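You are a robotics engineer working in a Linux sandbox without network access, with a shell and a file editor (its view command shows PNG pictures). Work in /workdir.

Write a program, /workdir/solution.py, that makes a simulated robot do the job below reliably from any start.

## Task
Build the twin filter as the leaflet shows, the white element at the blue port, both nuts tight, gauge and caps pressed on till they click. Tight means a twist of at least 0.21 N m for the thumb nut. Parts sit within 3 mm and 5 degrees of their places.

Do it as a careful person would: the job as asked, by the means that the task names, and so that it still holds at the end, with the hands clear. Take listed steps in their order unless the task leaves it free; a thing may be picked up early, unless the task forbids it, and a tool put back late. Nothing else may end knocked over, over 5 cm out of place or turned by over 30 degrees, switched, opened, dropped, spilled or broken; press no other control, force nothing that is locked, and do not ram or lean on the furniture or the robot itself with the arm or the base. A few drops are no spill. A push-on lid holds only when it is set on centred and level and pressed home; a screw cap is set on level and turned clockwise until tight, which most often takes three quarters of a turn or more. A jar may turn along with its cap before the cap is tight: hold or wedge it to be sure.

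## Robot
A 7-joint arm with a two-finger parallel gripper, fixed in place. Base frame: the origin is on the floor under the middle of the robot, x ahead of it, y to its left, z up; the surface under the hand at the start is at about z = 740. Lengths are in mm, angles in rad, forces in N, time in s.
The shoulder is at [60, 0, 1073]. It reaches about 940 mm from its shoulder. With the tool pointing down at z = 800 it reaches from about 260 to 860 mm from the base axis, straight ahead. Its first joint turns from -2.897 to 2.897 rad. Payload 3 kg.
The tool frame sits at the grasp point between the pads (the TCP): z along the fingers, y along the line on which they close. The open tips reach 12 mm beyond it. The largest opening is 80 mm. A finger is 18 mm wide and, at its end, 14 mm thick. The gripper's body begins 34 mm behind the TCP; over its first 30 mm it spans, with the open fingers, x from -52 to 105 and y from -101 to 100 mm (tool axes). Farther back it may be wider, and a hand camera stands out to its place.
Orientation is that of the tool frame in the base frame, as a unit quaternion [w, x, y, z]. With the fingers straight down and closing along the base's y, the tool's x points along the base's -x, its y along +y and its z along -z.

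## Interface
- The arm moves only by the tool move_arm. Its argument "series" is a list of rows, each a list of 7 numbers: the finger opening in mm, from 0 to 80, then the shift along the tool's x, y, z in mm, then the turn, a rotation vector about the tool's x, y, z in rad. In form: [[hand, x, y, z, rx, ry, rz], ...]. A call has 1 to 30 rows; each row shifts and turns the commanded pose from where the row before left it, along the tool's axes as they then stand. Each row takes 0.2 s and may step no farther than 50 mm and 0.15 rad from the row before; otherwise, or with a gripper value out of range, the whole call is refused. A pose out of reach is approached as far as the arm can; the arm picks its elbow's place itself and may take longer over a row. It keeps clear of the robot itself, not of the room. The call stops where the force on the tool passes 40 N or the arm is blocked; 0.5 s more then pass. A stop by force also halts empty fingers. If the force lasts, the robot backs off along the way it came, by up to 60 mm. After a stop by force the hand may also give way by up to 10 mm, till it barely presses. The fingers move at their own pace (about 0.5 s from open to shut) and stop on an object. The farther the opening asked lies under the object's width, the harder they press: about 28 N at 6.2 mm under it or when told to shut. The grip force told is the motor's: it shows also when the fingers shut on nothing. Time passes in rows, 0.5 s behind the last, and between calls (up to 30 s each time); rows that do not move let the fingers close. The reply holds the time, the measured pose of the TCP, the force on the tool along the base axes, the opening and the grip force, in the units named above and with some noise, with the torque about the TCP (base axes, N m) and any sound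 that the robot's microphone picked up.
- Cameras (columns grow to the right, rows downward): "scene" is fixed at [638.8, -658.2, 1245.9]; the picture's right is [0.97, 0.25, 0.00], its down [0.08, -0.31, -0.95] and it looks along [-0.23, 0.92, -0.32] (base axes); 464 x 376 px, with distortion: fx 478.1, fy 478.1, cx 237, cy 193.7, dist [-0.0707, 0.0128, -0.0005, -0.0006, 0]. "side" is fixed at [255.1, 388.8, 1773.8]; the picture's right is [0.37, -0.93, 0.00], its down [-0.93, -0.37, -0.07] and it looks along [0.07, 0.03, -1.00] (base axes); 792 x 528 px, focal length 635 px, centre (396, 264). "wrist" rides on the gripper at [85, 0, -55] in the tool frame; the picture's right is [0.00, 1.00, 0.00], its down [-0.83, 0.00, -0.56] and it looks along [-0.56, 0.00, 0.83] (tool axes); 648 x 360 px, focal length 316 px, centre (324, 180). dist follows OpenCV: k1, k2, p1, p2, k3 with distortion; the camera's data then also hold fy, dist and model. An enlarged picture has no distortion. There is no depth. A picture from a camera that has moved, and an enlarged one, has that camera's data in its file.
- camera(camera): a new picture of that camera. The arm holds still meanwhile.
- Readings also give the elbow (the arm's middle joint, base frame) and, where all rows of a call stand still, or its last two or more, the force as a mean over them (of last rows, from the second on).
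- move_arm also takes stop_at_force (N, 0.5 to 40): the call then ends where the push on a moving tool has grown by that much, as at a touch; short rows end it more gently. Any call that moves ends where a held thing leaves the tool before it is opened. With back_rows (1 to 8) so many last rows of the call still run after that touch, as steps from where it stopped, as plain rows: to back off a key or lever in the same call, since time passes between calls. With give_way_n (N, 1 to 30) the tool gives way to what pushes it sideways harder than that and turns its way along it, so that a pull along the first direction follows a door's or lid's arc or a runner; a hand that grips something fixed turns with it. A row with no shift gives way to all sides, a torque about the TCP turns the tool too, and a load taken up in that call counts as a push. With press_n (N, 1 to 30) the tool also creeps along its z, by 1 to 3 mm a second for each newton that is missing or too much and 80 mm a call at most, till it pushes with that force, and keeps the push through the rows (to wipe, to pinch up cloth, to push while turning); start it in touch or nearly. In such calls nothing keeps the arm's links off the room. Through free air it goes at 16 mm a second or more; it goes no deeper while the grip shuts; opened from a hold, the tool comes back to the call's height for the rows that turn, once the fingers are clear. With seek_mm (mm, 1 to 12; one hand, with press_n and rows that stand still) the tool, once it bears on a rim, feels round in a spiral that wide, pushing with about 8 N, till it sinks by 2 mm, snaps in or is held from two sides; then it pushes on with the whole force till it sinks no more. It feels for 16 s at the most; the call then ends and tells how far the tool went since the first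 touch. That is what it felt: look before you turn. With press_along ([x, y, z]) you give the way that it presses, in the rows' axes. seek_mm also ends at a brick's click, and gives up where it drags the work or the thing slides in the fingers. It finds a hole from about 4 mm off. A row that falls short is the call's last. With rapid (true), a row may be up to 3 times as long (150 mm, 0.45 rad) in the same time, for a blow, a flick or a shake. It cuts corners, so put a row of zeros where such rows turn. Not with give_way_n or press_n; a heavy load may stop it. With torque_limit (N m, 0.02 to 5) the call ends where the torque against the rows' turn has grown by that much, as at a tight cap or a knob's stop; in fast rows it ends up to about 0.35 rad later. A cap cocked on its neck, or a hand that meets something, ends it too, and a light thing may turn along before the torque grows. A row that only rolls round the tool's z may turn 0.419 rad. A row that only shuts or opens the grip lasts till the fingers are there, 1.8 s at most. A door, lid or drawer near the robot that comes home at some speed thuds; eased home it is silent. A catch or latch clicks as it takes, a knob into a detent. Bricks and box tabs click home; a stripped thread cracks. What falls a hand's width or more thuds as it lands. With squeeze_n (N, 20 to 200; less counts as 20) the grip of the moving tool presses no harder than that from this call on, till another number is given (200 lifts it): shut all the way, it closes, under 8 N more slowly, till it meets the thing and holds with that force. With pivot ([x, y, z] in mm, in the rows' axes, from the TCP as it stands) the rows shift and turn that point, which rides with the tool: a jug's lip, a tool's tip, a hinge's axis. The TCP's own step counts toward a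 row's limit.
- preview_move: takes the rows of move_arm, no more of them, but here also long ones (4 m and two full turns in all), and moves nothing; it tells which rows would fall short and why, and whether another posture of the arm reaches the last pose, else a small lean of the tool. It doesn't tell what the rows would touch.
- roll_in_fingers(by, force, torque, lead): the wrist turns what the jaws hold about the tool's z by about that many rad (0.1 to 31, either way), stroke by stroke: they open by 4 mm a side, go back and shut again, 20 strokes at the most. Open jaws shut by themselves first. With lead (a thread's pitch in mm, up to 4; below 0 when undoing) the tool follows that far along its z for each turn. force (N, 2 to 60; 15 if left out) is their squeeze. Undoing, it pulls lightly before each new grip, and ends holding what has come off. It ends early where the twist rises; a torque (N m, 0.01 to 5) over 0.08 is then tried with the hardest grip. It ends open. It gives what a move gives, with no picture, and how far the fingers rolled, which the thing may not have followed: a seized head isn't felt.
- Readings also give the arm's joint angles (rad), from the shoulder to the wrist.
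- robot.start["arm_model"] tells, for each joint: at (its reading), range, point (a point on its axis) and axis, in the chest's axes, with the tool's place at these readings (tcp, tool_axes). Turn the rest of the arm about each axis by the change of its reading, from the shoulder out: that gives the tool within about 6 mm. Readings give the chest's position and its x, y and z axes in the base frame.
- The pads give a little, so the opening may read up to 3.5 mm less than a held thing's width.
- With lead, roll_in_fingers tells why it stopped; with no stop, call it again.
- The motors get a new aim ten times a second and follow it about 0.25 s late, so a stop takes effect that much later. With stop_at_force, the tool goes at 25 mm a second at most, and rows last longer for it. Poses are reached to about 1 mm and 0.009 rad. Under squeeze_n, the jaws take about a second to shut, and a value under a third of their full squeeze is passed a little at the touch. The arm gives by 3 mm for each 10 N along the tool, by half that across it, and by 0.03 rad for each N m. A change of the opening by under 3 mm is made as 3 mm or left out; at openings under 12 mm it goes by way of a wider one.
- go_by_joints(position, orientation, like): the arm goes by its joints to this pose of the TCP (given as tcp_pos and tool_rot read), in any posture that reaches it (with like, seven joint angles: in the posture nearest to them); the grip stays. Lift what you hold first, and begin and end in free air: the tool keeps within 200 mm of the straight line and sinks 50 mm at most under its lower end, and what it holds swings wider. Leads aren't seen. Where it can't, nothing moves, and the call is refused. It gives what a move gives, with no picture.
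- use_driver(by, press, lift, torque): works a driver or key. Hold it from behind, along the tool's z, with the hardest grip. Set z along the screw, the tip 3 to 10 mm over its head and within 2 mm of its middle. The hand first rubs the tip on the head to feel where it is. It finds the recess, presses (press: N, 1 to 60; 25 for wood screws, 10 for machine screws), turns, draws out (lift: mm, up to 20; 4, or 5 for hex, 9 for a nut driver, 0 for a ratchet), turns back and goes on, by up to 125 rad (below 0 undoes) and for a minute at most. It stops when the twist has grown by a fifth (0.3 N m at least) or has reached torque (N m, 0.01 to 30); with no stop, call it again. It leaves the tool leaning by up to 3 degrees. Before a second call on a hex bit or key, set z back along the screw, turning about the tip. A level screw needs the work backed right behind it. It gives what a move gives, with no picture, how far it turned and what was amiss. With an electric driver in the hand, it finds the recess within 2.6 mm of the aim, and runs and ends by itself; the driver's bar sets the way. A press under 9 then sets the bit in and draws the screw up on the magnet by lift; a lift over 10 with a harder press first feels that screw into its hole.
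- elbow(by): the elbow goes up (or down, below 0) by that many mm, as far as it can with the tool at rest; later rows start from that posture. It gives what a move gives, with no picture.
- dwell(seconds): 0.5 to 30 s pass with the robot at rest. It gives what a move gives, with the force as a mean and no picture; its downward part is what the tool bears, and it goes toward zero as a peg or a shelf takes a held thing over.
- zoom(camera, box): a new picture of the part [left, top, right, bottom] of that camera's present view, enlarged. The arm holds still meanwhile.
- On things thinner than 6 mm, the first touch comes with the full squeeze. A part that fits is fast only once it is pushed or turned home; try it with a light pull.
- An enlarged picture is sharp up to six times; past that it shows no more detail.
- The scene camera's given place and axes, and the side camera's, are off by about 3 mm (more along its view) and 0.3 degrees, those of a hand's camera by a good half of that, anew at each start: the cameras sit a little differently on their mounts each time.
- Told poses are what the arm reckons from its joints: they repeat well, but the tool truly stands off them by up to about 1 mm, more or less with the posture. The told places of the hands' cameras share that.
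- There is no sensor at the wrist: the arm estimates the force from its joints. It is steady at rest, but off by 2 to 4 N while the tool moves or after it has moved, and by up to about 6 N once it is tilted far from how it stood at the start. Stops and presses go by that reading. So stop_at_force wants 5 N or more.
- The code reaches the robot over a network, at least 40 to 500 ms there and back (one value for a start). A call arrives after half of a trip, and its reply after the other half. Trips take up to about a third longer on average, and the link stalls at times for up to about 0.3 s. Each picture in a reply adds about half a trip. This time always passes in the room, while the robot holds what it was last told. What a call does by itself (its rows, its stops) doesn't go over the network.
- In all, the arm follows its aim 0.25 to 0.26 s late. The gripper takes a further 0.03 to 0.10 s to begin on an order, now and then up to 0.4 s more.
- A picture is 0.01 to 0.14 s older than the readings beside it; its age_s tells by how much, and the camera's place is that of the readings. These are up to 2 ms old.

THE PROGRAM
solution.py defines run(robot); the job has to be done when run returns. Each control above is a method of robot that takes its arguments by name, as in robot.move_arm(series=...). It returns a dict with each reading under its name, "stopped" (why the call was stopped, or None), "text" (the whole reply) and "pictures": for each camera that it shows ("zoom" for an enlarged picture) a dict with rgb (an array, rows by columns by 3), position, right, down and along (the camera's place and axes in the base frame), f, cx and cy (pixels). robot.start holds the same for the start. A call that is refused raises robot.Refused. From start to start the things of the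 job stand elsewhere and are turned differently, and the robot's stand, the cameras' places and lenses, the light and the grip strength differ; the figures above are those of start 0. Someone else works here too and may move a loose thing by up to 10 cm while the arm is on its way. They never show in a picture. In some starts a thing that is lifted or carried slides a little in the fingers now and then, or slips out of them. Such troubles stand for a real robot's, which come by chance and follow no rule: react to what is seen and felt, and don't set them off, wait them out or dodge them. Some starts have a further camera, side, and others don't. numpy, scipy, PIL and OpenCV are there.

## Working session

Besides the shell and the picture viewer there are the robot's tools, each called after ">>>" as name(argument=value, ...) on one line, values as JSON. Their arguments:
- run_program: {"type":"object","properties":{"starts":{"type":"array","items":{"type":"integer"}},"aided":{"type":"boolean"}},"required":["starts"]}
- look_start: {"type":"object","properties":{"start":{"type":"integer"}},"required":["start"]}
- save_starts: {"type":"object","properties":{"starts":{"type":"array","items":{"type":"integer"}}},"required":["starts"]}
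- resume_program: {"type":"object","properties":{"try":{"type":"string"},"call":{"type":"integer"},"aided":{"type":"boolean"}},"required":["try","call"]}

Start 0 reads:
t: 0.0
tcp_pos: [80.2, 366.7, 1054.4]
tool_rot: [0.0, -0.001, 1.0, -0.001]
wrist_force: [0.0, 0.0, 0.0]
ft_torque: [0.0, 0.0, 0.0]
finger_gap: 80.0
grasp_force: 0.0
joint angles: [1.283, -0.557, 0.223, 2.646, 0.136, 1.045, 1.401]
elbow: [15.1, -89.0, 1383.9]
chest position: [-0.1, -0.0, 1072.9]
chest axes: [[1.0, 0.0, 0.0], [0.0, 1.0, 0.0], [0.0, 0.0, 1.0]]
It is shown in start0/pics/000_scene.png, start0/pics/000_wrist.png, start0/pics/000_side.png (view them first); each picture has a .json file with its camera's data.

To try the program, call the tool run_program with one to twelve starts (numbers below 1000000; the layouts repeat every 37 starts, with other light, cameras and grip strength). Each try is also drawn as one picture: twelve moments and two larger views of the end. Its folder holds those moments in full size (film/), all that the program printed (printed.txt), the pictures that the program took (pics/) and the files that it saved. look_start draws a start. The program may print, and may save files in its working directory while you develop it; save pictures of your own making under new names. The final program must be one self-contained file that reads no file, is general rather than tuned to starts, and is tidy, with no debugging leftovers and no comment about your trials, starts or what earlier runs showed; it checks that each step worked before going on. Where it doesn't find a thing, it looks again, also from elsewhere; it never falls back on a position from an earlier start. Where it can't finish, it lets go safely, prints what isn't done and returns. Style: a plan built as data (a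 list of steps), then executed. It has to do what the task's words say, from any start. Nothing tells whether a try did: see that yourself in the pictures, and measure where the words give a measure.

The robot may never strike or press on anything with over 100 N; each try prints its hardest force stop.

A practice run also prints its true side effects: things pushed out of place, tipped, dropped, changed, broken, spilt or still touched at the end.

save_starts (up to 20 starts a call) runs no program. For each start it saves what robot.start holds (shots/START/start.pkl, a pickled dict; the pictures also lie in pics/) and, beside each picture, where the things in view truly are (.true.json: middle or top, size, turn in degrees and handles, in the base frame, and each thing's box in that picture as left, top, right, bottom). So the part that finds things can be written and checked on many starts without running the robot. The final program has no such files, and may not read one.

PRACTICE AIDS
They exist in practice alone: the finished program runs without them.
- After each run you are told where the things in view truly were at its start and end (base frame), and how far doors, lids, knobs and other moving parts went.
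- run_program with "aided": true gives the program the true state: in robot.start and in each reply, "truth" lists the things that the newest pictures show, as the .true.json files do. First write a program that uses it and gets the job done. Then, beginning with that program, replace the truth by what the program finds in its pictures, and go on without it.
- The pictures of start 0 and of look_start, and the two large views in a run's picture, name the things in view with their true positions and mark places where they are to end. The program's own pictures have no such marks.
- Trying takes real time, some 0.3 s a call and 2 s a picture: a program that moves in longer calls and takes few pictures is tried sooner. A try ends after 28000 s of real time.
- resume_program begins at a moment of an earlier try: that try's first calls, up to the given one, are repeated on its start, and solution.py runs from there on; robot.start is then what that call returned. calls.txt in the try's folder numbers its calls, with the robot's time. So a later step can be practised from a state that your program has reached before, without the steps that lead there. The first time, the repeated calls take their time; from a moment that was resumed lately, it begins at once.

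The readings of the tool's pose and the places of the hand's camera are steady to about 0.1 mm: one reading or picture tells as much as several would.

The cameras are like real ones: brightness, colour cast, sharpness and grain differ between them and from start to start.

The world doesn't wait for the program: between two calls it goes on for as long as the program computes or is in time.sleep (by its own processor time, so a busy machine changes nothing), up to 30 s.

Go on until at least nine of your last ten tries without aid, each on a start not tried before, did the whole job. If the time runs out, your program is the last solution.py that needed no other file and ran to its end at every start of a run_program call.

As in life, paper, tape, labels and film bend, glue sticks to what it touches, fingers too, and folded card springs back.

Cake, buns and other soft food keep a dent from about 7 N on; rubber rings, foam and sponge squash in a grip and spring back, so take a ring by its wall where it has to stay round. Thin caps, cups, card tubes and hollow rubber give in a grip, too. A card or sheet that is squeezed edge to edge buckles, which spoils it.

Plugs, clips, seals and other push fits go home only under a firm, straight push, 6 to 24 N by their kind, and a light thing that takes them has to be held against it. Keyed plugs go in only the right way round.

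```bash
cd /workdir; ls -laR . | head -50; cat start0/pics/*.json; nproc; free -g; python3 -V; python3 -c "import cv2, scipy, numpy; print(cv2.__version__, scipy.__version__, numpy.__version__)"
```

```text
.:
total 16
drwxr-xr-x  4 agent agent 4096 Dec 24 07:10 .
drwxr-xr-x 22 root  root  4096 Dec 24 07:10 ..
drwxr-xr-x  2 agent agent 4096 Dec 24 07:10 pics
drwxr-xr-x  3 agent agent 4096 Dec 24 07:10 start0

./pics:
total 8
drwxr-xr-x 2 agent agent 4096 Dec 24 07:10 .
drwxr-xr-x 4 agent agent 4096 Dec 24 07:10 ..

./start0:
total 12
drwxr-xr-x 3 agent agent 4096 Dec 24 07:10 .
drwxr-xr-x 4 agent agent 4096 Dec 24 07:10 ..
drwxr-xr-x 2 agent agent 4096 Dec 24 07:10 pics

./start0/pics:
total 1224
drwxr-xr-x 2 agent agent   4096 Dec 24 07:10 .
drwxr-xr-x 3 agent agent   4096 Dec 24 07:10 ..
-rw-r--r-- 1 agent agent    275 Jan  1  1970 000_scene.json
-rw-r--r-- 1 agent agent 249951 Jan  1  1970 000_scene.png
-rw-r--r-- 1 agent agent    196 Jan  1  1970 000_side.json
-rw-r--r-- 1 agent agent 583134 Jan  1  1970 000_side.png
-rw-r--r-- 1 agent agent    193 Jan  1  1970 000_wrist.json
-rw-r--r-- 1 agent agent 392180 Jan  1  1970 000_wrist.png
{"position": [638.8, -658.2, 1245.9], "right": [0.9692, 0.2464, 0.0], "down": [0.0779, -0.3064, -0.9487], "along": [-0.2338, 0.9194, -0.3162], "f": 478.1, "cx": 237.0, "cy": 193.7, "fy": 478.1, "dist": [-0.0707, 0.0128, -0.0005, -0.0006, 0], "model": "radial", "age_s": 0.03}{"position": [255.1, 388.8, 1773.8], "right": [0.3703, -0.9289, 0.0], "down": [-0.9264, -0.3692, -0.0744], "along": [0.0691, 0.0275, -0.9972], "f": 635.0, "cx": 396.0, "cy": 264.0, "age_s": 0.026}{"position": [-4.9, 367.2, 1109.0], "right": [-0.0025, 1.0, -0.0012], "down": [0.8274, 0.0028, 0.5616], "along": [0.5616, 0.0004, -0.8274], "f": 316.2, "cx": 324.0, "cy": 180.0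, "age_s": 0.038}2
               total        used        free      shared  buff/cache   available
Mem:               3           0           3           0           0           3
Swap:              0           0           0
Python 3.13.15
4.12.0 1.16.1 2.3.5
```

View /workdir/start0/pics/000_scene.png

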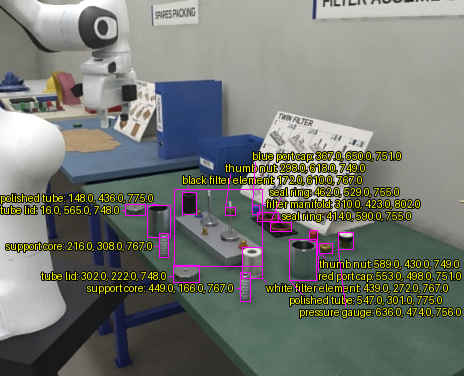

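View /workdir/start0/pics/000_wrist.png

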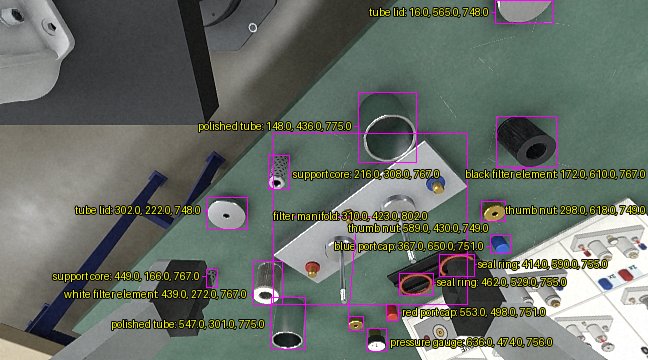

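View /workdir/start0/pics/000_side.png

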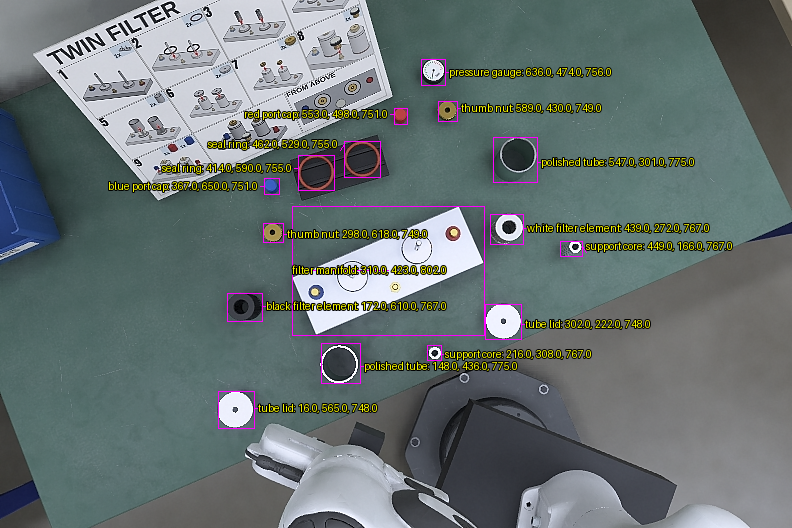

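>>> save_starts(starts=[0,1,2,3,4,5,6,7,8,9,10,11,12,13,14,15,16,17,18,19])

```text
shots/0: start.pkl, pics/000_scene.true.json, pics/000_wrist.true.json, pics/000_side.true.json
shots/1: start.pkl, pics/000_scene.true.json, pics/000_wrist.true.json, pics/000_side.true.json
shots/2: start.pkl, pics/000_scene.true.json, pics/000_wrist.true.json, pics/000_side.true.json
shots/3: start.pkl, pics/000_scene.true.json, pics/000_wrist.true.json, pics/000_side.true.json
shots/4: start.pkl, pics/000_scene.true.json, pics/000_wrist.true.json, pics/000_side.true.json
shots/5: start.pkl, pics/000_scene.true.json, pics/000_wrist.true.json, pics/000_side.true.json
shots/6: start.pkl, pics/000_scene.true.json, pics/000_wrist.true.json, pics/000_side.true.json
shots/7: start.pkl, pics/000_scene.true.json, pics/000_wrist.true.json, pics/000_side.true.json
shots/8: start.pkl, pics/000_scene.true.json, pics/000_wrist.true.json, pics/000_side.true.json
shots/9: start.pkl, pics/000_scene.true.json, pics/000_wrist.true.json, pics/000_side.true.json
shots/10: start.pkl, pics/000_scene.true.json, pics/000_wrist.true.json, pics/000_side.true.json
shots/11: start.pkl, pics/000_scene.true.json, pics/000_wrist.true.json, pics/000_side.true.json
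shots/12: start.pkl, pics/000_scene.true.json, pics/000_wrist.true.json, pics/000_side.true.json
shots/13: start.pkl, pics/000_scene.true.json, pics/000_wrist.true.json, pics/000_side.true.json
shots/14: start.pkl, pics/000_scene.true.json, pics/000_wrist.true.json, pics/000_side.true.json
shots/15: start.pkl, pics/000_scene.true.json, pics/000_wrist.true.json, pics/000_side.true.json
shots/16: start.pkl, pics/000_scene.true.json, pics/000_wrist.true.json, pics/000_side.true.json
shots/17: start.pkl, pics/000_scene.true.json, pics/000_wrist.true.json, pics/000_side.true.json
shots/18: start.pkl, pics/000_scene.true.json, pics/000_wrist.true.json, pics/000_side.true.json
shots/19: start.pkl, pics/000_scene.true.json, pics/000_wrist.true.json, pics/000_side.true.json
```

```bash
cd /workdir; cat > solution.py <<'E'
import numpy as np
from PIL import Image
def run(robot):
    s=robot.start
    for k,v in s.items():
        if k not in('pictures',): print(k,repr(v))
    print(dir(robot))
    boxes=[('side',[30,0,400,210]),('side',[30,0,215,110]),('side',[200,0,385,110]),('side',[80,90,265,200]),('side',[230,50,415,160]),('scene',[250,100,385,210]),('side',[280,195,500,345]),('scene',[160,175,290,280]),('scene',[230,200,370,310]),('side',[280,120,400,210]),('scene',[110,180,220,290])]
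    for i,(c,b) in enumerate(boxes):
        r=robot.zoom(camera=c,box=b)
        p=r['pictures']['zoom']
        print(r['text'], {k:v for k,v in p.items() if k!='rgb'}, p['rgb'].shape)
E
```

```text
(no output)
```

>>> run_program(starts=[0], aided=true)

```text
start 0: the program ran to its end; ended at 3 s after 11 calls; force stops 0; side effects: none; picture: runs/002_start0/film.png
truly, at the start (base frame, mm): filter manifold middle [310.0, 423.0, 802.0], turned -45.0 degrees; seal ring middle [414.0, 590.0, 755.0], turned -52.0 degrees; support core middle [216.0, 308.0, 767.0], turned -69.0 degrees; white filter element middle [439.0, 272.0, 767.0], turned -27.0 degrees; polished tube middle [148.0, 436.0, 775.0], turned -123.0 degrees; tube lid middle [16.0, 565.0, 748.0], turned 36.0 degrees; seal ring middle [462.0, 529.0, 755.0], turned -52.0 degrees; support core middle [449.0, 166.0, 767.0], turned 115.0 degrees; black filter element middle [172.0, 610.0, 767.0], turned 28.0 degrees; polished tube middle [547.0, 301.0, 775.0], turned 160.0 degrees; tube lid middle [302.0, 222.0, 748.0], turned 88.0 degrees; thumb nut middle [298.0, 618.0, 749.0], turned -25.0 degrees; blue port cap middle [367.0, 650.0, 751.0], turned 63.0 degrees; thumb nut middle [589.0, 430.0, 749.0], turned -79.0 degrees; red port cap middle [553.0, 498.0, 751.0], turned 36.0 degrees; pressure gauge middle [636.0, 474.0, 756.0], turned -23.0 degrees
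truly, at the end (base frame, mm): filter manifold middle [310.0, 423.0, 802.0], turned -45.0 degrees; seal ring middle [414.0, 590.0, 755.0], turned -52.0 degrees; support core middle [216.0, 308.0, 767.0], turned -69.0 degrees; white filter element middle [439.0, 272.0, 767.0], turned -27.0 degrees; polished tube middle [148.0, 436.0, 775.0], turned -123.0 degrees; tube lid middle [16.0, 565.0, 748.0], turned 36.0 degrees; seal ring middle [462.0, 529.0, 755.0], turned -52.0 degrees; support core middle [449.0, 166.0, 767.0], turned 115.0 degrees; black filter element middle [172.0, 610.0, 767.0], turned 28.0 degrees; polished tube middle [547.0, 301.0, 775.0], turned 160.0 degrees; tube lid middle [302.0, 222.0, 748.0], turned 88.0 degrees; thumb nut middle [298.0, 618.0, 749.0], turned -25.0 degrees; blue port cap middle [367.0, 650.0, 751.0], turned 63.0 degrees; thumb nut middle [589.0, 430.0, 749.0], turned -79.0 degrees; red port cap middle [553.0, 498.0, 751.0], turned 36.0 degrees; pressure gauge middle [636.0, 474.0, 756.0], turned -23.0 degrees
': array([-0.9264, -0.3692, -0.0744]), 'along': array([ 0.0691,  0.0275, -0.9972]), 'f': 2718.5, 'cx': 839.1, 'cy': 1130.2, 'age_s': 0.043} (528, 792, 3)
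4.28 times; it has an f, cx and cy of its own {'position': array([ 255.1,  388.8, 1773.8]), 'right': array([ 0.3703, -0.9289,  0.    ]), 'down': array([-0.9264, -0.3692, -0.0744]), 'along': array([ 0.0691,  0.0275, -0.9972]), 'f': 2718.5, 'cx': 1352.8, 'cy': 773.4, 'age_s': 0.036} (528, 792, 3)
4.28 times; it has an f, cx and cy of its own {'position': array([ 255.1,  388.8, 1773.8]), 'right': array([ 0.3703, -0.9289,  0.    ]), 'down': array([-0.9264, -0.3692, -0.0744]), 'along': array([ 0.0691,  0.0275, -0.9972]), 'f': 2718.5, 'cx': 710.7, 'cy': 944.7, 'age_s': 0.038} (528, 792, 3)
3.40 times; it has an f, cx and cy of its own {'position': array([ 638.8, -658.2, 1245.9]), 'right': array([0.9692, 0.2464, 0.    ]), 'down': array([ 0.0779, -0.3064, -0.9487]), 'along': array([-0.2338,  0.9194, -0.3162]), 'f': 1625.0, 'cx': -44.2, 'cy': 322.8, 'age_s': 0.038} (380, 464, 3)
3.52 times; it has an f, cx and cy of its own {'position': array([ 255.1,  388.8, 1773.8]), 'right': array([ 0.3703, -0.9289,  0.    ]), 'down': array([-0.9264, -0.3692, -0.0744]), 'along': array([ 0.0691,  0.0275, -0.9972]), 'f': 2235.2, 'cx': 417.1, 'cy': 242.9, 'age_s': 0.016} (528, 792, 3)
3.56 times; it has an f, cx and cy of its own {'position': array([ 638.8, -658.2, 1245.9]), 'right': array([0.9692, 0.2464, 0.    ]), 'down': array([ 0.0779, -0.3064, -0.9487]), 'along': array([-0.2338,  0.9194, -0.3162]), 'f': 1699.9, 'cx': 274.8, 'cy': 69.3, 'age_s': 0.026} (380, 464, 3)
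3.28 times; it has an f, cx and cy of its own {'position': array([ 638.8, -658.2, 1245.9]), 'right': array([0.9692, 0.2464, 0.    ]), 'down': array([ 0.0779, -0.3064, -0.9487]), 'along': array([-0.2338,  0.9194, -0.3162]), 'f': 1568.4, 'cx': 23.0, 'cy': -13.1, 'age_s': 0.042} (380, 464, 3)
5.87 times; it has an f, cx and cy of its own {'position': array([ 255.1,  388.8, 1773.8]), 'right': array([ 0.3703, -0.9289,  0.    ]), 'down': array([-0.9264, -0.3692, -0.0744]), 'along': array([ 0.0691,  0.0275, -0.9972]), 'f': 3725.4, 'cx': 724.5, 'cy': 844.8, 'age_s': 0.046} (528, 792, 3)
3.43 times; it has an f, cx and cy of its own {'position': array([ 638.8, -658.2, 1245.9]), 'right': array([0.9692, 0.2464, 0.    ]), 'down': array([ 0.0779, -0.3064, -0.9487]), 'along': array([-0.2338,  0.9194, -0.3162]), 'f': 1640.3, 'cx': 480.5, 'cy': 47.0, 'age_s': 0.033} (380, 464, 3)
```

```bash
cd /workdir; ls -R runs | head -60; cut -c1-6000 runs/002_start0/printed.txt | head -40; cat shots/0/pics/000_side.true.json
```

```text
runs:
002_start0

runs/002_start0:
calls.txt
film
film.png
pics
printed.txt
solution.py

runs/002_start0/film:
00_0s.png
01_0s.png
02_0s.png
03_0s.png
04_0s.png
05_0s.png
06_3s.png
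07_3s.png
08_3s.png
09_3s.png
10_3s.png
11_3s.png

runs/002_start0/pics:
000_scene.json
000_scene.png
000_side.json
000_side.png
000_wrist.json
000_wrist.png
001_zoom.json
001_zoom.png
002_zoom.json
002_zoom.png
003_zoom.json
003_zoom.png
004_zoom.json
004_zoom.png
005_zoom.json
005_zoom.png
006_zoom.json
006_zoom.png
007_zoom.json
007_zoom.png
008_zoom.json
008_zoom.png
009_zoom.json
009_zoom.png
010_zoom.json
010_zoom.png
011_zoom.json
011_zoom.png
stopped None
text 't: 0.0\ntcp_pos: [80.2, 366.7, 1054.4]\ntool_rot: [0.0, -0.001, 1.0, -0.001]\nwrist_force: [0.0, 0.0, 0.0]\nft_torque: [0.0, 0.0, 0.0]\nfinger_gap: 80.0\ngrasp_force: 0.0\njoint angles: [1.283, -0.557, 0.223, 2.646, 0.136, 1.045, 1.401]\nelbow: [15.1, -89.0, 1383.9]\nchest position: [-0.1, -0.0, 1072.9]\nchest axes: [[1.0, 0.0, 0.0], [0.0, 1.0, 0.0], [0.0, 0.0, 1.0]]'
t 0.0
tcp_pos [80.2, 366.7, 1054.4]
tool_rot [0.0, -0.001, 1.0, -0.001]
wrist_force [0.0, 0.0, 0.0]
ft_torque [0.0, 0.0, 0.0]
finger_gap 80.0
grasp_force 0.0
joint angles [1.283, -0.557, 0.223, 2.646, 0.136, 1.045, 1.401]
elbow [15.1, -89.0, 1383.9]
chest position [-0.1, -0.0, 1072.9]
chest axes [[1.0, 0.0, 0.0], [0.0, 1.0, 0.0], [0.0, 0.0, 1.0]]
truth [{'name': 'filter manifold', 'centre': [310.0, 423.0, 802.0], 'size': [290.0, 100.0, 123.0], 'yaw': -45.0, 'tilt': 0, 'foot_top_z': [740.0, 863.0]}, {'name': 'seal ring', 'centre': [414.0, 590.0, 755.0], 'size': [58.0, 58.0, 4.0], 'yaw': -52.0, 'tilt': 0, 'foot_top_z': [753.0, 757.0]}, {'name': 'support core', 'centre': [216.0, 308.0, 767.0], 'size': [20.0, 20.0, 55.0], 'yaw': -69.0, 'tilt': 0, 'foot_top_z': [740.0, 795.0]}, {'name': 'white filter element', 'centre': [439.0, 272.0, 767.0], 'size': [42.0, 42.0, 55.0], 'yaw': -27.0, 'tilt': 0, 'foot_top_z': [740.0, 795.0]}, {'name': 'polished tube',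 'centre': [148.0, 436.0, 775.0], 'size': [56.0, 56.0, 70.0], 'yaw': -123.0, 'tilt': 0, 'foot_top_z': [740.0, 810.0]}, {'name': 'tube lid', 'centre': [16.0, 565.0, 748.0], 'size': [56.0, 56.0, 16.0], 'yaw': 36.0, 'tilt': 0, 'foot_top_z': [740.0, 756.0]}, {'name': 'seal ring', 'centre': [462.0, 529.0, 755.0], 'size': [58.0, 58.0, 4.0], 'yaw': -52.0, 'tilt': 0, 'foot_top_z': [753.0, 757.0]}, {'name': 'support core', 'centre': [449.0, 166.0, 767.0], 'size': [20.0, 20.0, 55.0], 'yaw': 115.0, 'tilt': 0, 'foot_top_z': [740.0, 795.0]}, {'name': 'black filter element', 'centre': [172.0, 610.0, 767.0], 'size': [42.0, 42.0, 55.0], 'yaw': 28.0, 'tilt': 0, 'foot_top_z': [740.0, 795.0]}, {'name': 'polished tube', 'centre': [547.0, 301.0, 775.0], 'size': [56.0, 56.0, 70.0], 'yaw': 160.0, 'tilt': 0, 'foot_top_z': [740.0, 810.0]}, {'name': 'tube lid', 'centre': [302.0, 222.0, 748.0], 'size': [56.0, 56.0, 16.0], 'yaw': 88.0, 'tilt': 0, 'foot_top_z': [740.0, 756.0]}, {'name': 'thumb nut', 'centre': [298.0, 618.0, 749.0], 'size': [30.0, 30.0, 17.0], 'yaw': -25.0, 'tilt': 0, 'foot_top_z': [740.0, 757.0]}, {'name': 'blue port cap', 'centre': [367.0, 650.0, 751.0], 'size': [21.0, 21.0, 22.0], 'yaw': 63.0, 'tilt': 0, 'foot_top_z': [740.0, 762.0]}, {'name': 'thumb nut', 'centre': [589.0, 430.0, 749.0], 'size': [30.0, 30.0, 17.0], 'yaw': -79.0, 'tilt': 0, 'foot_top_z': [740.0, 757.0]}, {'name': 'red port cap', 'centre': [553.0, 498.0, 751.0], 'size': [21.0, 21.0, 22.0], 'yaw': 36.0, 'tilt': 0, 'foot_top_z': [740.0, 762.0]}, {'name': 'pressure gauge', 'centre': [636.0, 474.0, 756.0], 'size': [38.0, 38.0, 33.0], 'yaw': -23.0, 'tilt': 0, 'foot_top_z': [740.0, 773.0]}]
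arm_model {'at': [1.28247, -0.55641, 0.22253, 2.64662, 0.13579, 1.04615, 1.40202], 'range': [[-2.86234, 2.86234], [-1.72788, 1.72788], [-2.86234, 2.86234], [0.10472, 3.03687], [-2.86234, 2.86234], [-0.57596, 3.12414], [-3.64774, 2.07694]], 'point': [[60.0, 0.0, 0.0], [60.0, 0.0, 0.0], [12.5, -160.0, 268.3], [14.5, -89.3, 310.8], [65.5, 280.4, 188.5], [65.5, 280.4, 188.5], [80.0, 367.0, 81.4]], 'axis': [[0.0, 0.0, 1.0], [-0.9587, 0.2844, 0.0], [-0.1502, -0.5063, 0.8492], [-0.9884, 0.0977, -0.1166], [0.1435, 0.8526, -0.5025], [-0.9861, 0.1663, 0.0004], [-0.0007, -0.0017, -1.0]], 'slides': [False, False, False, False, False, False, False], 'tcp': [80.0, 366.8, -18.6], 'tool_axes': [[-1.0, -0.0017, 0.0007], [-0.0017, 1.0, -0.0017], [-0.0007, -0.0017, -1.0]]}
['Refused', '__class__', '__delattr__', '__dict__', '__dir__', '__doc__', '__eq__', '__firstlineno__', '__format__', '__ge__', '__getattr__', '__getattribute__', '__getstate__', '__gt__', '__hash__', '__init__', '__init_subclass__', '__le__', '__lt__', '__module__', '__ne__', '__new__', '__reduce__', '__reduce_ex__', '__repr__', '__setattr__', '__sizeof__', '__static_attributes__', '__str__', '__subclasshook__', '__weakref__', '_answer', '_n', 'start']
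2.14 times; it has an f, cx and cy of its own {'position': array([ 255.1,  388.8, 1773.8]), 'right': array([ 0.3703, -0.9289,  0.    ]), 'down': array([-0.9264, -0.3692, -0.0744]), 'along': array([ 0.0691,  0.0275, -0.9972]), 'f': 1359.3, 'cx': 783.4, 'cy': 565.1, 'age_s': 0.035} (528, 792, 3)
4.28 times; it has an f, cx and cy of its own {'position': array([ 255.1,  388.8, 1773.8]), 'right': array([ 0.3703, -0.9289,  0.    ]), 'down': array([-0.9264, -0.3692, -0.0744]), 'along': array([ 0.0691,  0.0275, -0.9972]), 'f': 2718.5, 'cx': 1566.9, 'cy': 1130.2, 'age_s': 0.017} (528, 792, 3)
4.28 times; it has an f, cx and cy of its own {'position': array([ 255.1,  388.8, 1773.8]), 'right': array([ 0.3703, -0.9289,  0.    ]), 'down': array([-0.9264, -0.3692, -0.0744]), 'along': array([ 0.0691,  0.0275, -0.9972]), 'f': 2718.5, 'cx': 839.1, 'cy': 1130.2, 'age_s': 0.043} (528, 792, 3)
4.28 times; it has an f, cx and cy of its own {'position': array([ 255.1,  388.8, 1773.8]), 'right': array([ 0.3703, -0.9289,  0.    ]), 'down': array([-0.9264, -0.3692, -0.0744]), 'along': array([ 0.0691,  0.0275, -0.9972]), 'f': 2718.5, 'cx': 1352.8, 'cy': 773.4, 'age_s': 0.036} (528, 792, 3)
4.28 times; it has an f, cx and cy of its own {'position': array([ 255.1,  388.8, 1773.8]), 'right': array([ 0.3703, -0.9289,  0.    ]), 'down': array([-0.9264, -0.3692, -0.0744]), 'along': array([ 0.0691,  0.0275, -0.9972]), 'f': 2718.5, 'cx': 710.7, 'cy': 944.7, 'age_s': 0.038} (528, 792, 3)
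3.40 times; it has an f, cx and cy of its own {'position': array([ 638.8, -658.2, 1245.9]), 'right': array([0.9692, 0.2464, 0.    ]), 'down': array([ 0.0779, -0.3064, -0.9487]), 'along': array([-0.2338,  0.9194, -0.3162]), 'f': 1625.0, 'cx': -44.2, 'cy': 322.8, 'age_s': 0.038} (380, 464, 3)
3.52 times; it has an f, cx and cy of its own {'position': array([ 255.1,  388.8, 1773.8]), 'right': array([ 0.3703, -0.9289,  0.    ]), 'down': array([-0.9264, -0.3692, -0.0744]), 'along': array([ 0.0691,  0.0275, -0.9972]), 'f': 2235.2, 'cx': 417.1, 'cy': 242.9, 'age_s': 0.016} (528, 792, 3)
3.56 times; it has an f, cx and cy of its own {'position': array([ 638.8, -658.2, 1245.9]), 'right': array([0.9692, 0.2464, 0.    ]), 'down': array([ 0.0779, -0.3064, -0.9487]), 'along': array([-0.2338,  0.9194, -0.3162]), 'f': 1699.9, 'cx': 274.8, 'cy': 69.3, 'age_s': 0.026} (380, 464, 3)
3.28 times; it has an f, cx and cy of its own {'position': array([ 638.8, -658.2, 1245.9]), 'right': array([0.9692, 0.2464, 0.    ]), 'down': array([ 0.0779, -0.3064, -0.9487]), 'along': array([-0.2338,  0.9194, -0.3162]), 'f': 1568.4, 'cx': 23.0, 'cy': -13.1, 'age_s': 0.042} (380, 464, 3)
5.87 times; it has an f, cx and cy of its own {'position': array([ 255.1,  388.8, 1773.8]), 'right': array([ 0.3703, -0.9289,  0.    ]), 'down': array([-0.9264, -0.3692, -0.0744]), 'along': array([ 0.0691,  0.0275, -0.9972]), 'f': 3725.4, 'cx': 724.5, 'cy': 844.8, 'age_s': 0.046} (528, 792, 3)
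3.43 times; it has an f, cx and cy of its own {'position': array([ 638.8, -658.2, 1245.9]), 'right': array([0.9692, 0.2464, 0.    ]), 'down': array([ 0.0779, -0.3064, -0.9487]), 'along': array([-0.2338,  0.9194, -0.3162]), 'f': 1640.3, 'cx': 480.5, 'cy': 47.0, 'age_s': 0.033} (380, 464, 3)
{"time_s": 0.0, "things": [{"name": "filter manifold", "centre": [310.0, 423.0, 802.0], "size": [290.0, 100.0, 123.0], "yaw": -45.0, "tilt": 0, "foot_top_z": [740.0, 863.0], "box": [292, 206, 484, 335]}, {"name": "seal ring", "centre": [414.0, 590.0, 755.0], "size": [58.0, 58.0, 4.0], "yaw": -52.0, "tilt": 0, "foot_top_z": [753.0, 757.0], "box": [298, 155, 334, 190]}, {"name": "support core", "centre": [216.0, 308.0, 767.0], "size": [20.0, 20.0, 55.0], "yaw": -69.0, "tilt": 0, "foot_top_z": [740.0, 795.0], "box": [427, 345, 441, 360]}, {"name": "white filter element", "centre": [439.0, 272.0, 767.0], "size": [42.0, 42.0, 55.0], "yaw": -27.0, "tilt": 0, "foot_top_z": [740.0, 795.0], "box": [490, 214, 523, 244]}, {"name": "polished tube", "centre": [148.0, 436.0, 775.0], "size": [56.0, 56.0, 70.0], "yaw": -123.0, "tilt": 0, "foot_top_z": [740.0, 810.0], "box": [321, 343, 360, 383]}, {"name": "tube lid", "centre": [16.0, 565.0, 748.0], "size": [56.0, 56.0, 16.0], "yaw": 36.0, "tilt": 0, "foot_top_z": [740.0, 756.0], "box": [218, 391, 254, 428]}, {"name": "seal ring", "centre": [462.0, 529.0, 755.0], "size": [58.0, 58.0, 4.0], "yaw": -52.0, "tilt": 0, "foot_top_z": [753.0, 757.0], "box": [344, 141, 380, 177]}, {"name": "support core", "centre": [449.0, 166.0, 767.0], "size": [20.0, 20.0, 55.0], "yaw": 115.0, "tilt": 0, "foot_top_z": [740.0, 795.0], "box": [560, 241, 582, 256]}, {"name": "black filter element", "centre": [172.0, 610.0, 767.0], "size": [42.0, 42.0, 55.0], "yaw": 28.0, "tilt":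 0, "foot_top_z": [740.0, 795.0], "box": [227, 293, 262, 321]}, {"name": "polished tube", "centre": [547.0, 301.0, 775.0], "size": [56.0, 56.0, 70.0], "yaw": 160.0, "tilt": 0, "foot_top_z": [740.0, 810.0], "box": [493, 137, 537, 182]}, {"name": "tube lid", "centre": [302.0, 222.0, 748.0], "size": [56.0, 56.0, 16.0], "yaw": 88.0, "tilt": 0, "foot_top_z": [740.0, 756.0], "box": [485, 304, 521, 339]}, {"name": "thumb nut", "centre": [298.0, 618.0, 749.0], "size": [30.0, 30.0, 17.0], "yaw": -25.0, "tilt": 0, "foot_top_z": [740.0, 757.0], "box": [263, 223, 283, 242]}, {"name": "blue port cap", "centre": [367.0, 650.0, 751.0], "size": [21.0, 21.0, 22.0], "yaw": 63.0, "tilt": 0, "foot_top_z": [740.0, 762.0], "box": [264, 178, 279, 194]}, {"name": "thumb nut", "centre": [589.0, 430.0, 749.0], "size": [30.0, 30.0, 17.0], "yaw": -79.0, "tilt": 0, "foot_top_z": [740.0, 757.0], "box": [438, 101, 457, 121]}, {"name": "red port cap", "centre": [553.0, 498.0, 751.0], "size": [21.0, 21.0, 22.0], "yaw": 36.0, "tilt": 0, "foot_top_z": [740.0, 762.0], "box": [394, 108, 407, 124]}, {"name": "pressure gauge", "centre": [636.0, 474.0, 756.0], "size": [38.0, 38.0, 33.0], "yaw": -23.0, "tilt": 0, "foot_top_z": [740.0, 773.0], "box": [421, 59, 445, 85]}]}
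```

View /workdir/runs/002_start0/pics/001_zoom.png

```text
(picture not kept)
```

View /workdir/runs/002_start0/pics/002_zoom.png

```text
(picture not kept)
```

View /workdir/runs/002_start0/pics/003_zoom.png

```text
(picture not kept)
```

View /workdir/runs/002_start0/pics/004_zoom.png

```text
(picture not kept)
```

View /workdir/runs/002_start0/pics/005_zoom.png

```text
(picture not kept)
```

View /workdir/runs/002_start0/film.png

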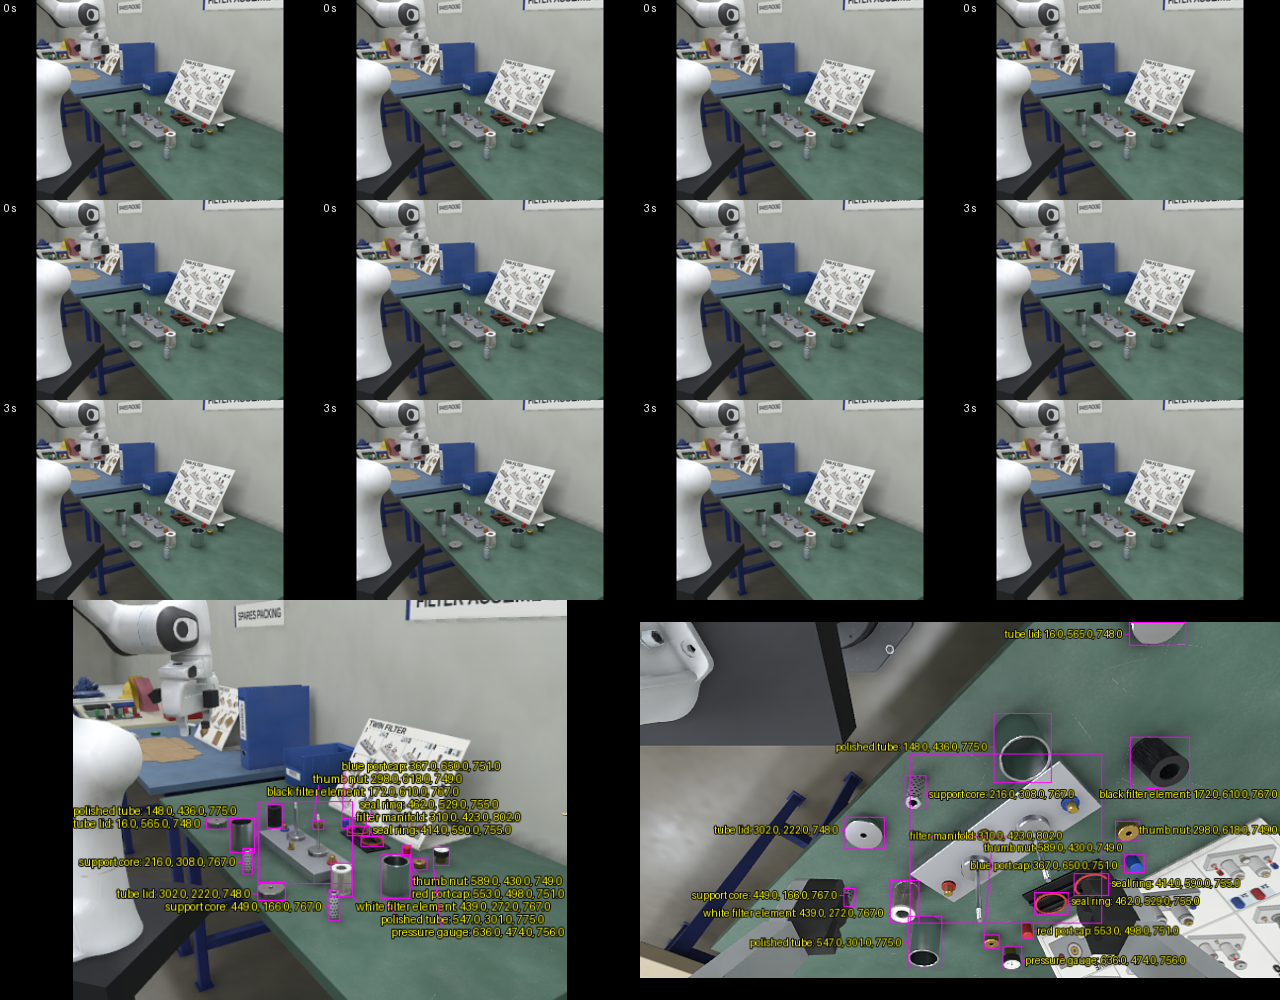

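View /workdir/runs/002_start0/pics/007_zoom.png

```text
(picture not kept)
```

```bash
cd /workdir; python3 -c "
from PIL import Image
ims=[Image.open(f'runs/002_start0/pics/{i:03d}_zoom.png') for i in (6,8,9,11)]
W=Image.new('RGB',(928,760))
for k,im in enumerate(ims): W.paste(im,((k%2)*464,(k//2)*380))
W.resize((1392,1140),Image.LANCZOS).save('/tmp/a.png')
import pickle
W=Image.new('RGB',(396*4,264*5))
for i in range(20):
    s=pickle.load(open(f'shots/{i}/start.pkl','rb'))
    print(i,s['tcp_pos'],s['tool_rot'],s['chest position'],s['joint angles'],list(s['pictures']))
    if 'side' in s['pictures']: W.paste(Image.fromarray(s['pictures']['side']['rgb']).resize((396,264),Image.LANCZOS),((i%4)*396,(i//4)*264))
W.save('/tmp/b.png')
"
```

```text
0 [80.2, 366.7, 1054.4] [0.0, -0.001, 1.0, -0.001] [-0.1, -0.0, 1072.9] [1.283, -0.557, 0.223, 2.646, 0.136, 1.045, 1.401] ['scene', 'wrist', 'side']
1 [134.3, 493.8, 1020.0] [0.0, 0.0, 1.0, 0.0] [0.1, -0.1, 1073.0] [1.361, -0.082, 0.059, 2.306, 0.005, 0.918, 1.417] ['scene', 'wrist', 'side']
2 [486.2, 263.0, 1039.7] [0.0, 0.0, 1.0, 0.0] [-0.0, -0.1, 1073.0] [0.55, -0.103, 0.002, 2.276, 0.0, 0.969, 0.552] ['scene', 'wrist', 'side']
3 [125.3, 360.8, 1003.3] [0.0, -0.001, 1.0, 0.0] [0.1, -0.1, 1073.1] [1.304, -0.471, 0.093, 2.733, 0.054, 0.88, 1.349] ['scene', 'wrist', 'side']
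4 [363.0, 322.1, 1059.2] [0.0, 0.0, 1.0, 0.0] [0.1, -0.1, 1073.0] [0.815, -0.302, 0.002, 2.431, 0.0, 1.012, 0.817] ['scene', 'wrist', 'side']
5 [389.4, 275.8, 988.8] [0.0, 0.0, 1.0, 0.0] [0.1, -0.2, 1073.0] [0.691, -0.237, 0.005, 2.566, 0.002, 0.813, 0.695] ['scene', 'wrist', 'side']
6 [118.0, 512.9, 990.3] [0.0, -0.001, 1.0, 0.0] [-0.1, 0.0, 1073.1] [1.449, 0.007, 0.009, 2.283, 0.0, 0.852, 1.457] ['scene', 'wrist', 'side']
7 [415.1, 131.8, 993.9] [0.0, 0.0, 1.0, 0.0] [-0.1, 0.1, 1072.9] [0.328, -0.41, 0.028, 2.712, 0.016, 0.84, 0.344] ['scene', 'wrist', 'side']
8 [275.5, -359.6, 1003.8] [0.0, 0.0, 1.0, 0.0] [-0.1, 0.2, 1072.9] [-1.002, -0.297, -0.028, 2.58, -0.01, 0.859, -1.023] ['scene', 'wrist', 'side']
9 [112.8, 531.6, 1093.1] [-0.001, -0.001, 1.0, 0.002] [0.2, -0.1, 1073.0] [1.431, -0.058, 0.038, 2.08, 0.003, 1.117, 1.468] ['scene', 'wrist', 'side']
10 [97.9, 461.4, 1055.5] [0.001, 0.0, 1.0, -0.001] [0.0, 0.1, 1073.0] [1.246, -0.241, 0.234, 2.372, 0.063, 1.005, 1.438] ['scene', 'wrist', 'side']
11 [519.8, 208.5, 992.8] [0.001, -0.001, 1.0, 0.0] [-0.3, 0.0, 1073.0] [0.237, -0.028, 0.188, 2.32, 0.007, 0.848, 0.419] ['scene', 'wrist', 'side']
12 [429.1, 44.0, 1080.9] [0.001, 0.003, 1.0, 0.001] [-0.2, 0.0, 1072.9] [0.108, -0.557, 0.009, 2.59, 0.005, 1.108, 0.117] ['scene', 'wrist', 'side']
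13 [139.1, 413.9, 1024.8] [0.0, 0.0, 1.0, 0.0] [-0.1, 0.1, 1073.0] [1.354, -0.323, 0.026, 2.545, 0.01, 0.92, 1.374] ['scene', 'wrist', 'side']
14 [144.6, 379.2, 1019.6] [0.0, 0.0, 1.0, 0.001] [0.1, -0.1, 1073.2] [1.323, -0.422, 0.028, 2.648, 0.016, 0.915, 1.34] ['scene', 'wrist', 'side']
15 [397.7, 277.4, 1062.7] [-0.001, 0.001, 1.0, 0.001] [-0.0, -0.0, 1072.9] [0.688, -0.321, -0.002, 2.438, 0.002, 1.025, 0.688] ['scene', 'wrist', 'side']
16 [330.4, 452.2, 1077.4] [0.0, -0.001, 1.0, 0.0] [-0.1, 0.2, 1073.0] [1.03, -0.066, 0.002, 2.131, 0.0, 1.077, 1.03] ['scene', 'wrist', 'side']
17 [452.4, 25.8, 1057.4] [0.0, -0.001, 1.0, 0.0] [-0.0, 0.1, 1073.0] [0.058, -0.459, 0.009, 2.574, 0.003, 1.026, 0.061] ['scene', 'wrist', 'side']
18 [220.3, 348.0, 1044.8] [0.0, 0.0, 1.0, 0.0] [-0.1, 0.1, 1073.0] [1.115, -0.478, 0.023, 2.623, 0.012, 0.995, 1.129] ['scene', 'wrist', 'side']
19 [183.8, 373.9, 1045.9] [0.001, 0.0, 1.0, 0.0] [0.1, -0.0, 1072.9] [1.223, -0.443, 0.028, 2.594, 0.012, 0.991, 1.241] ['scene', 'wrist', 'side']
```

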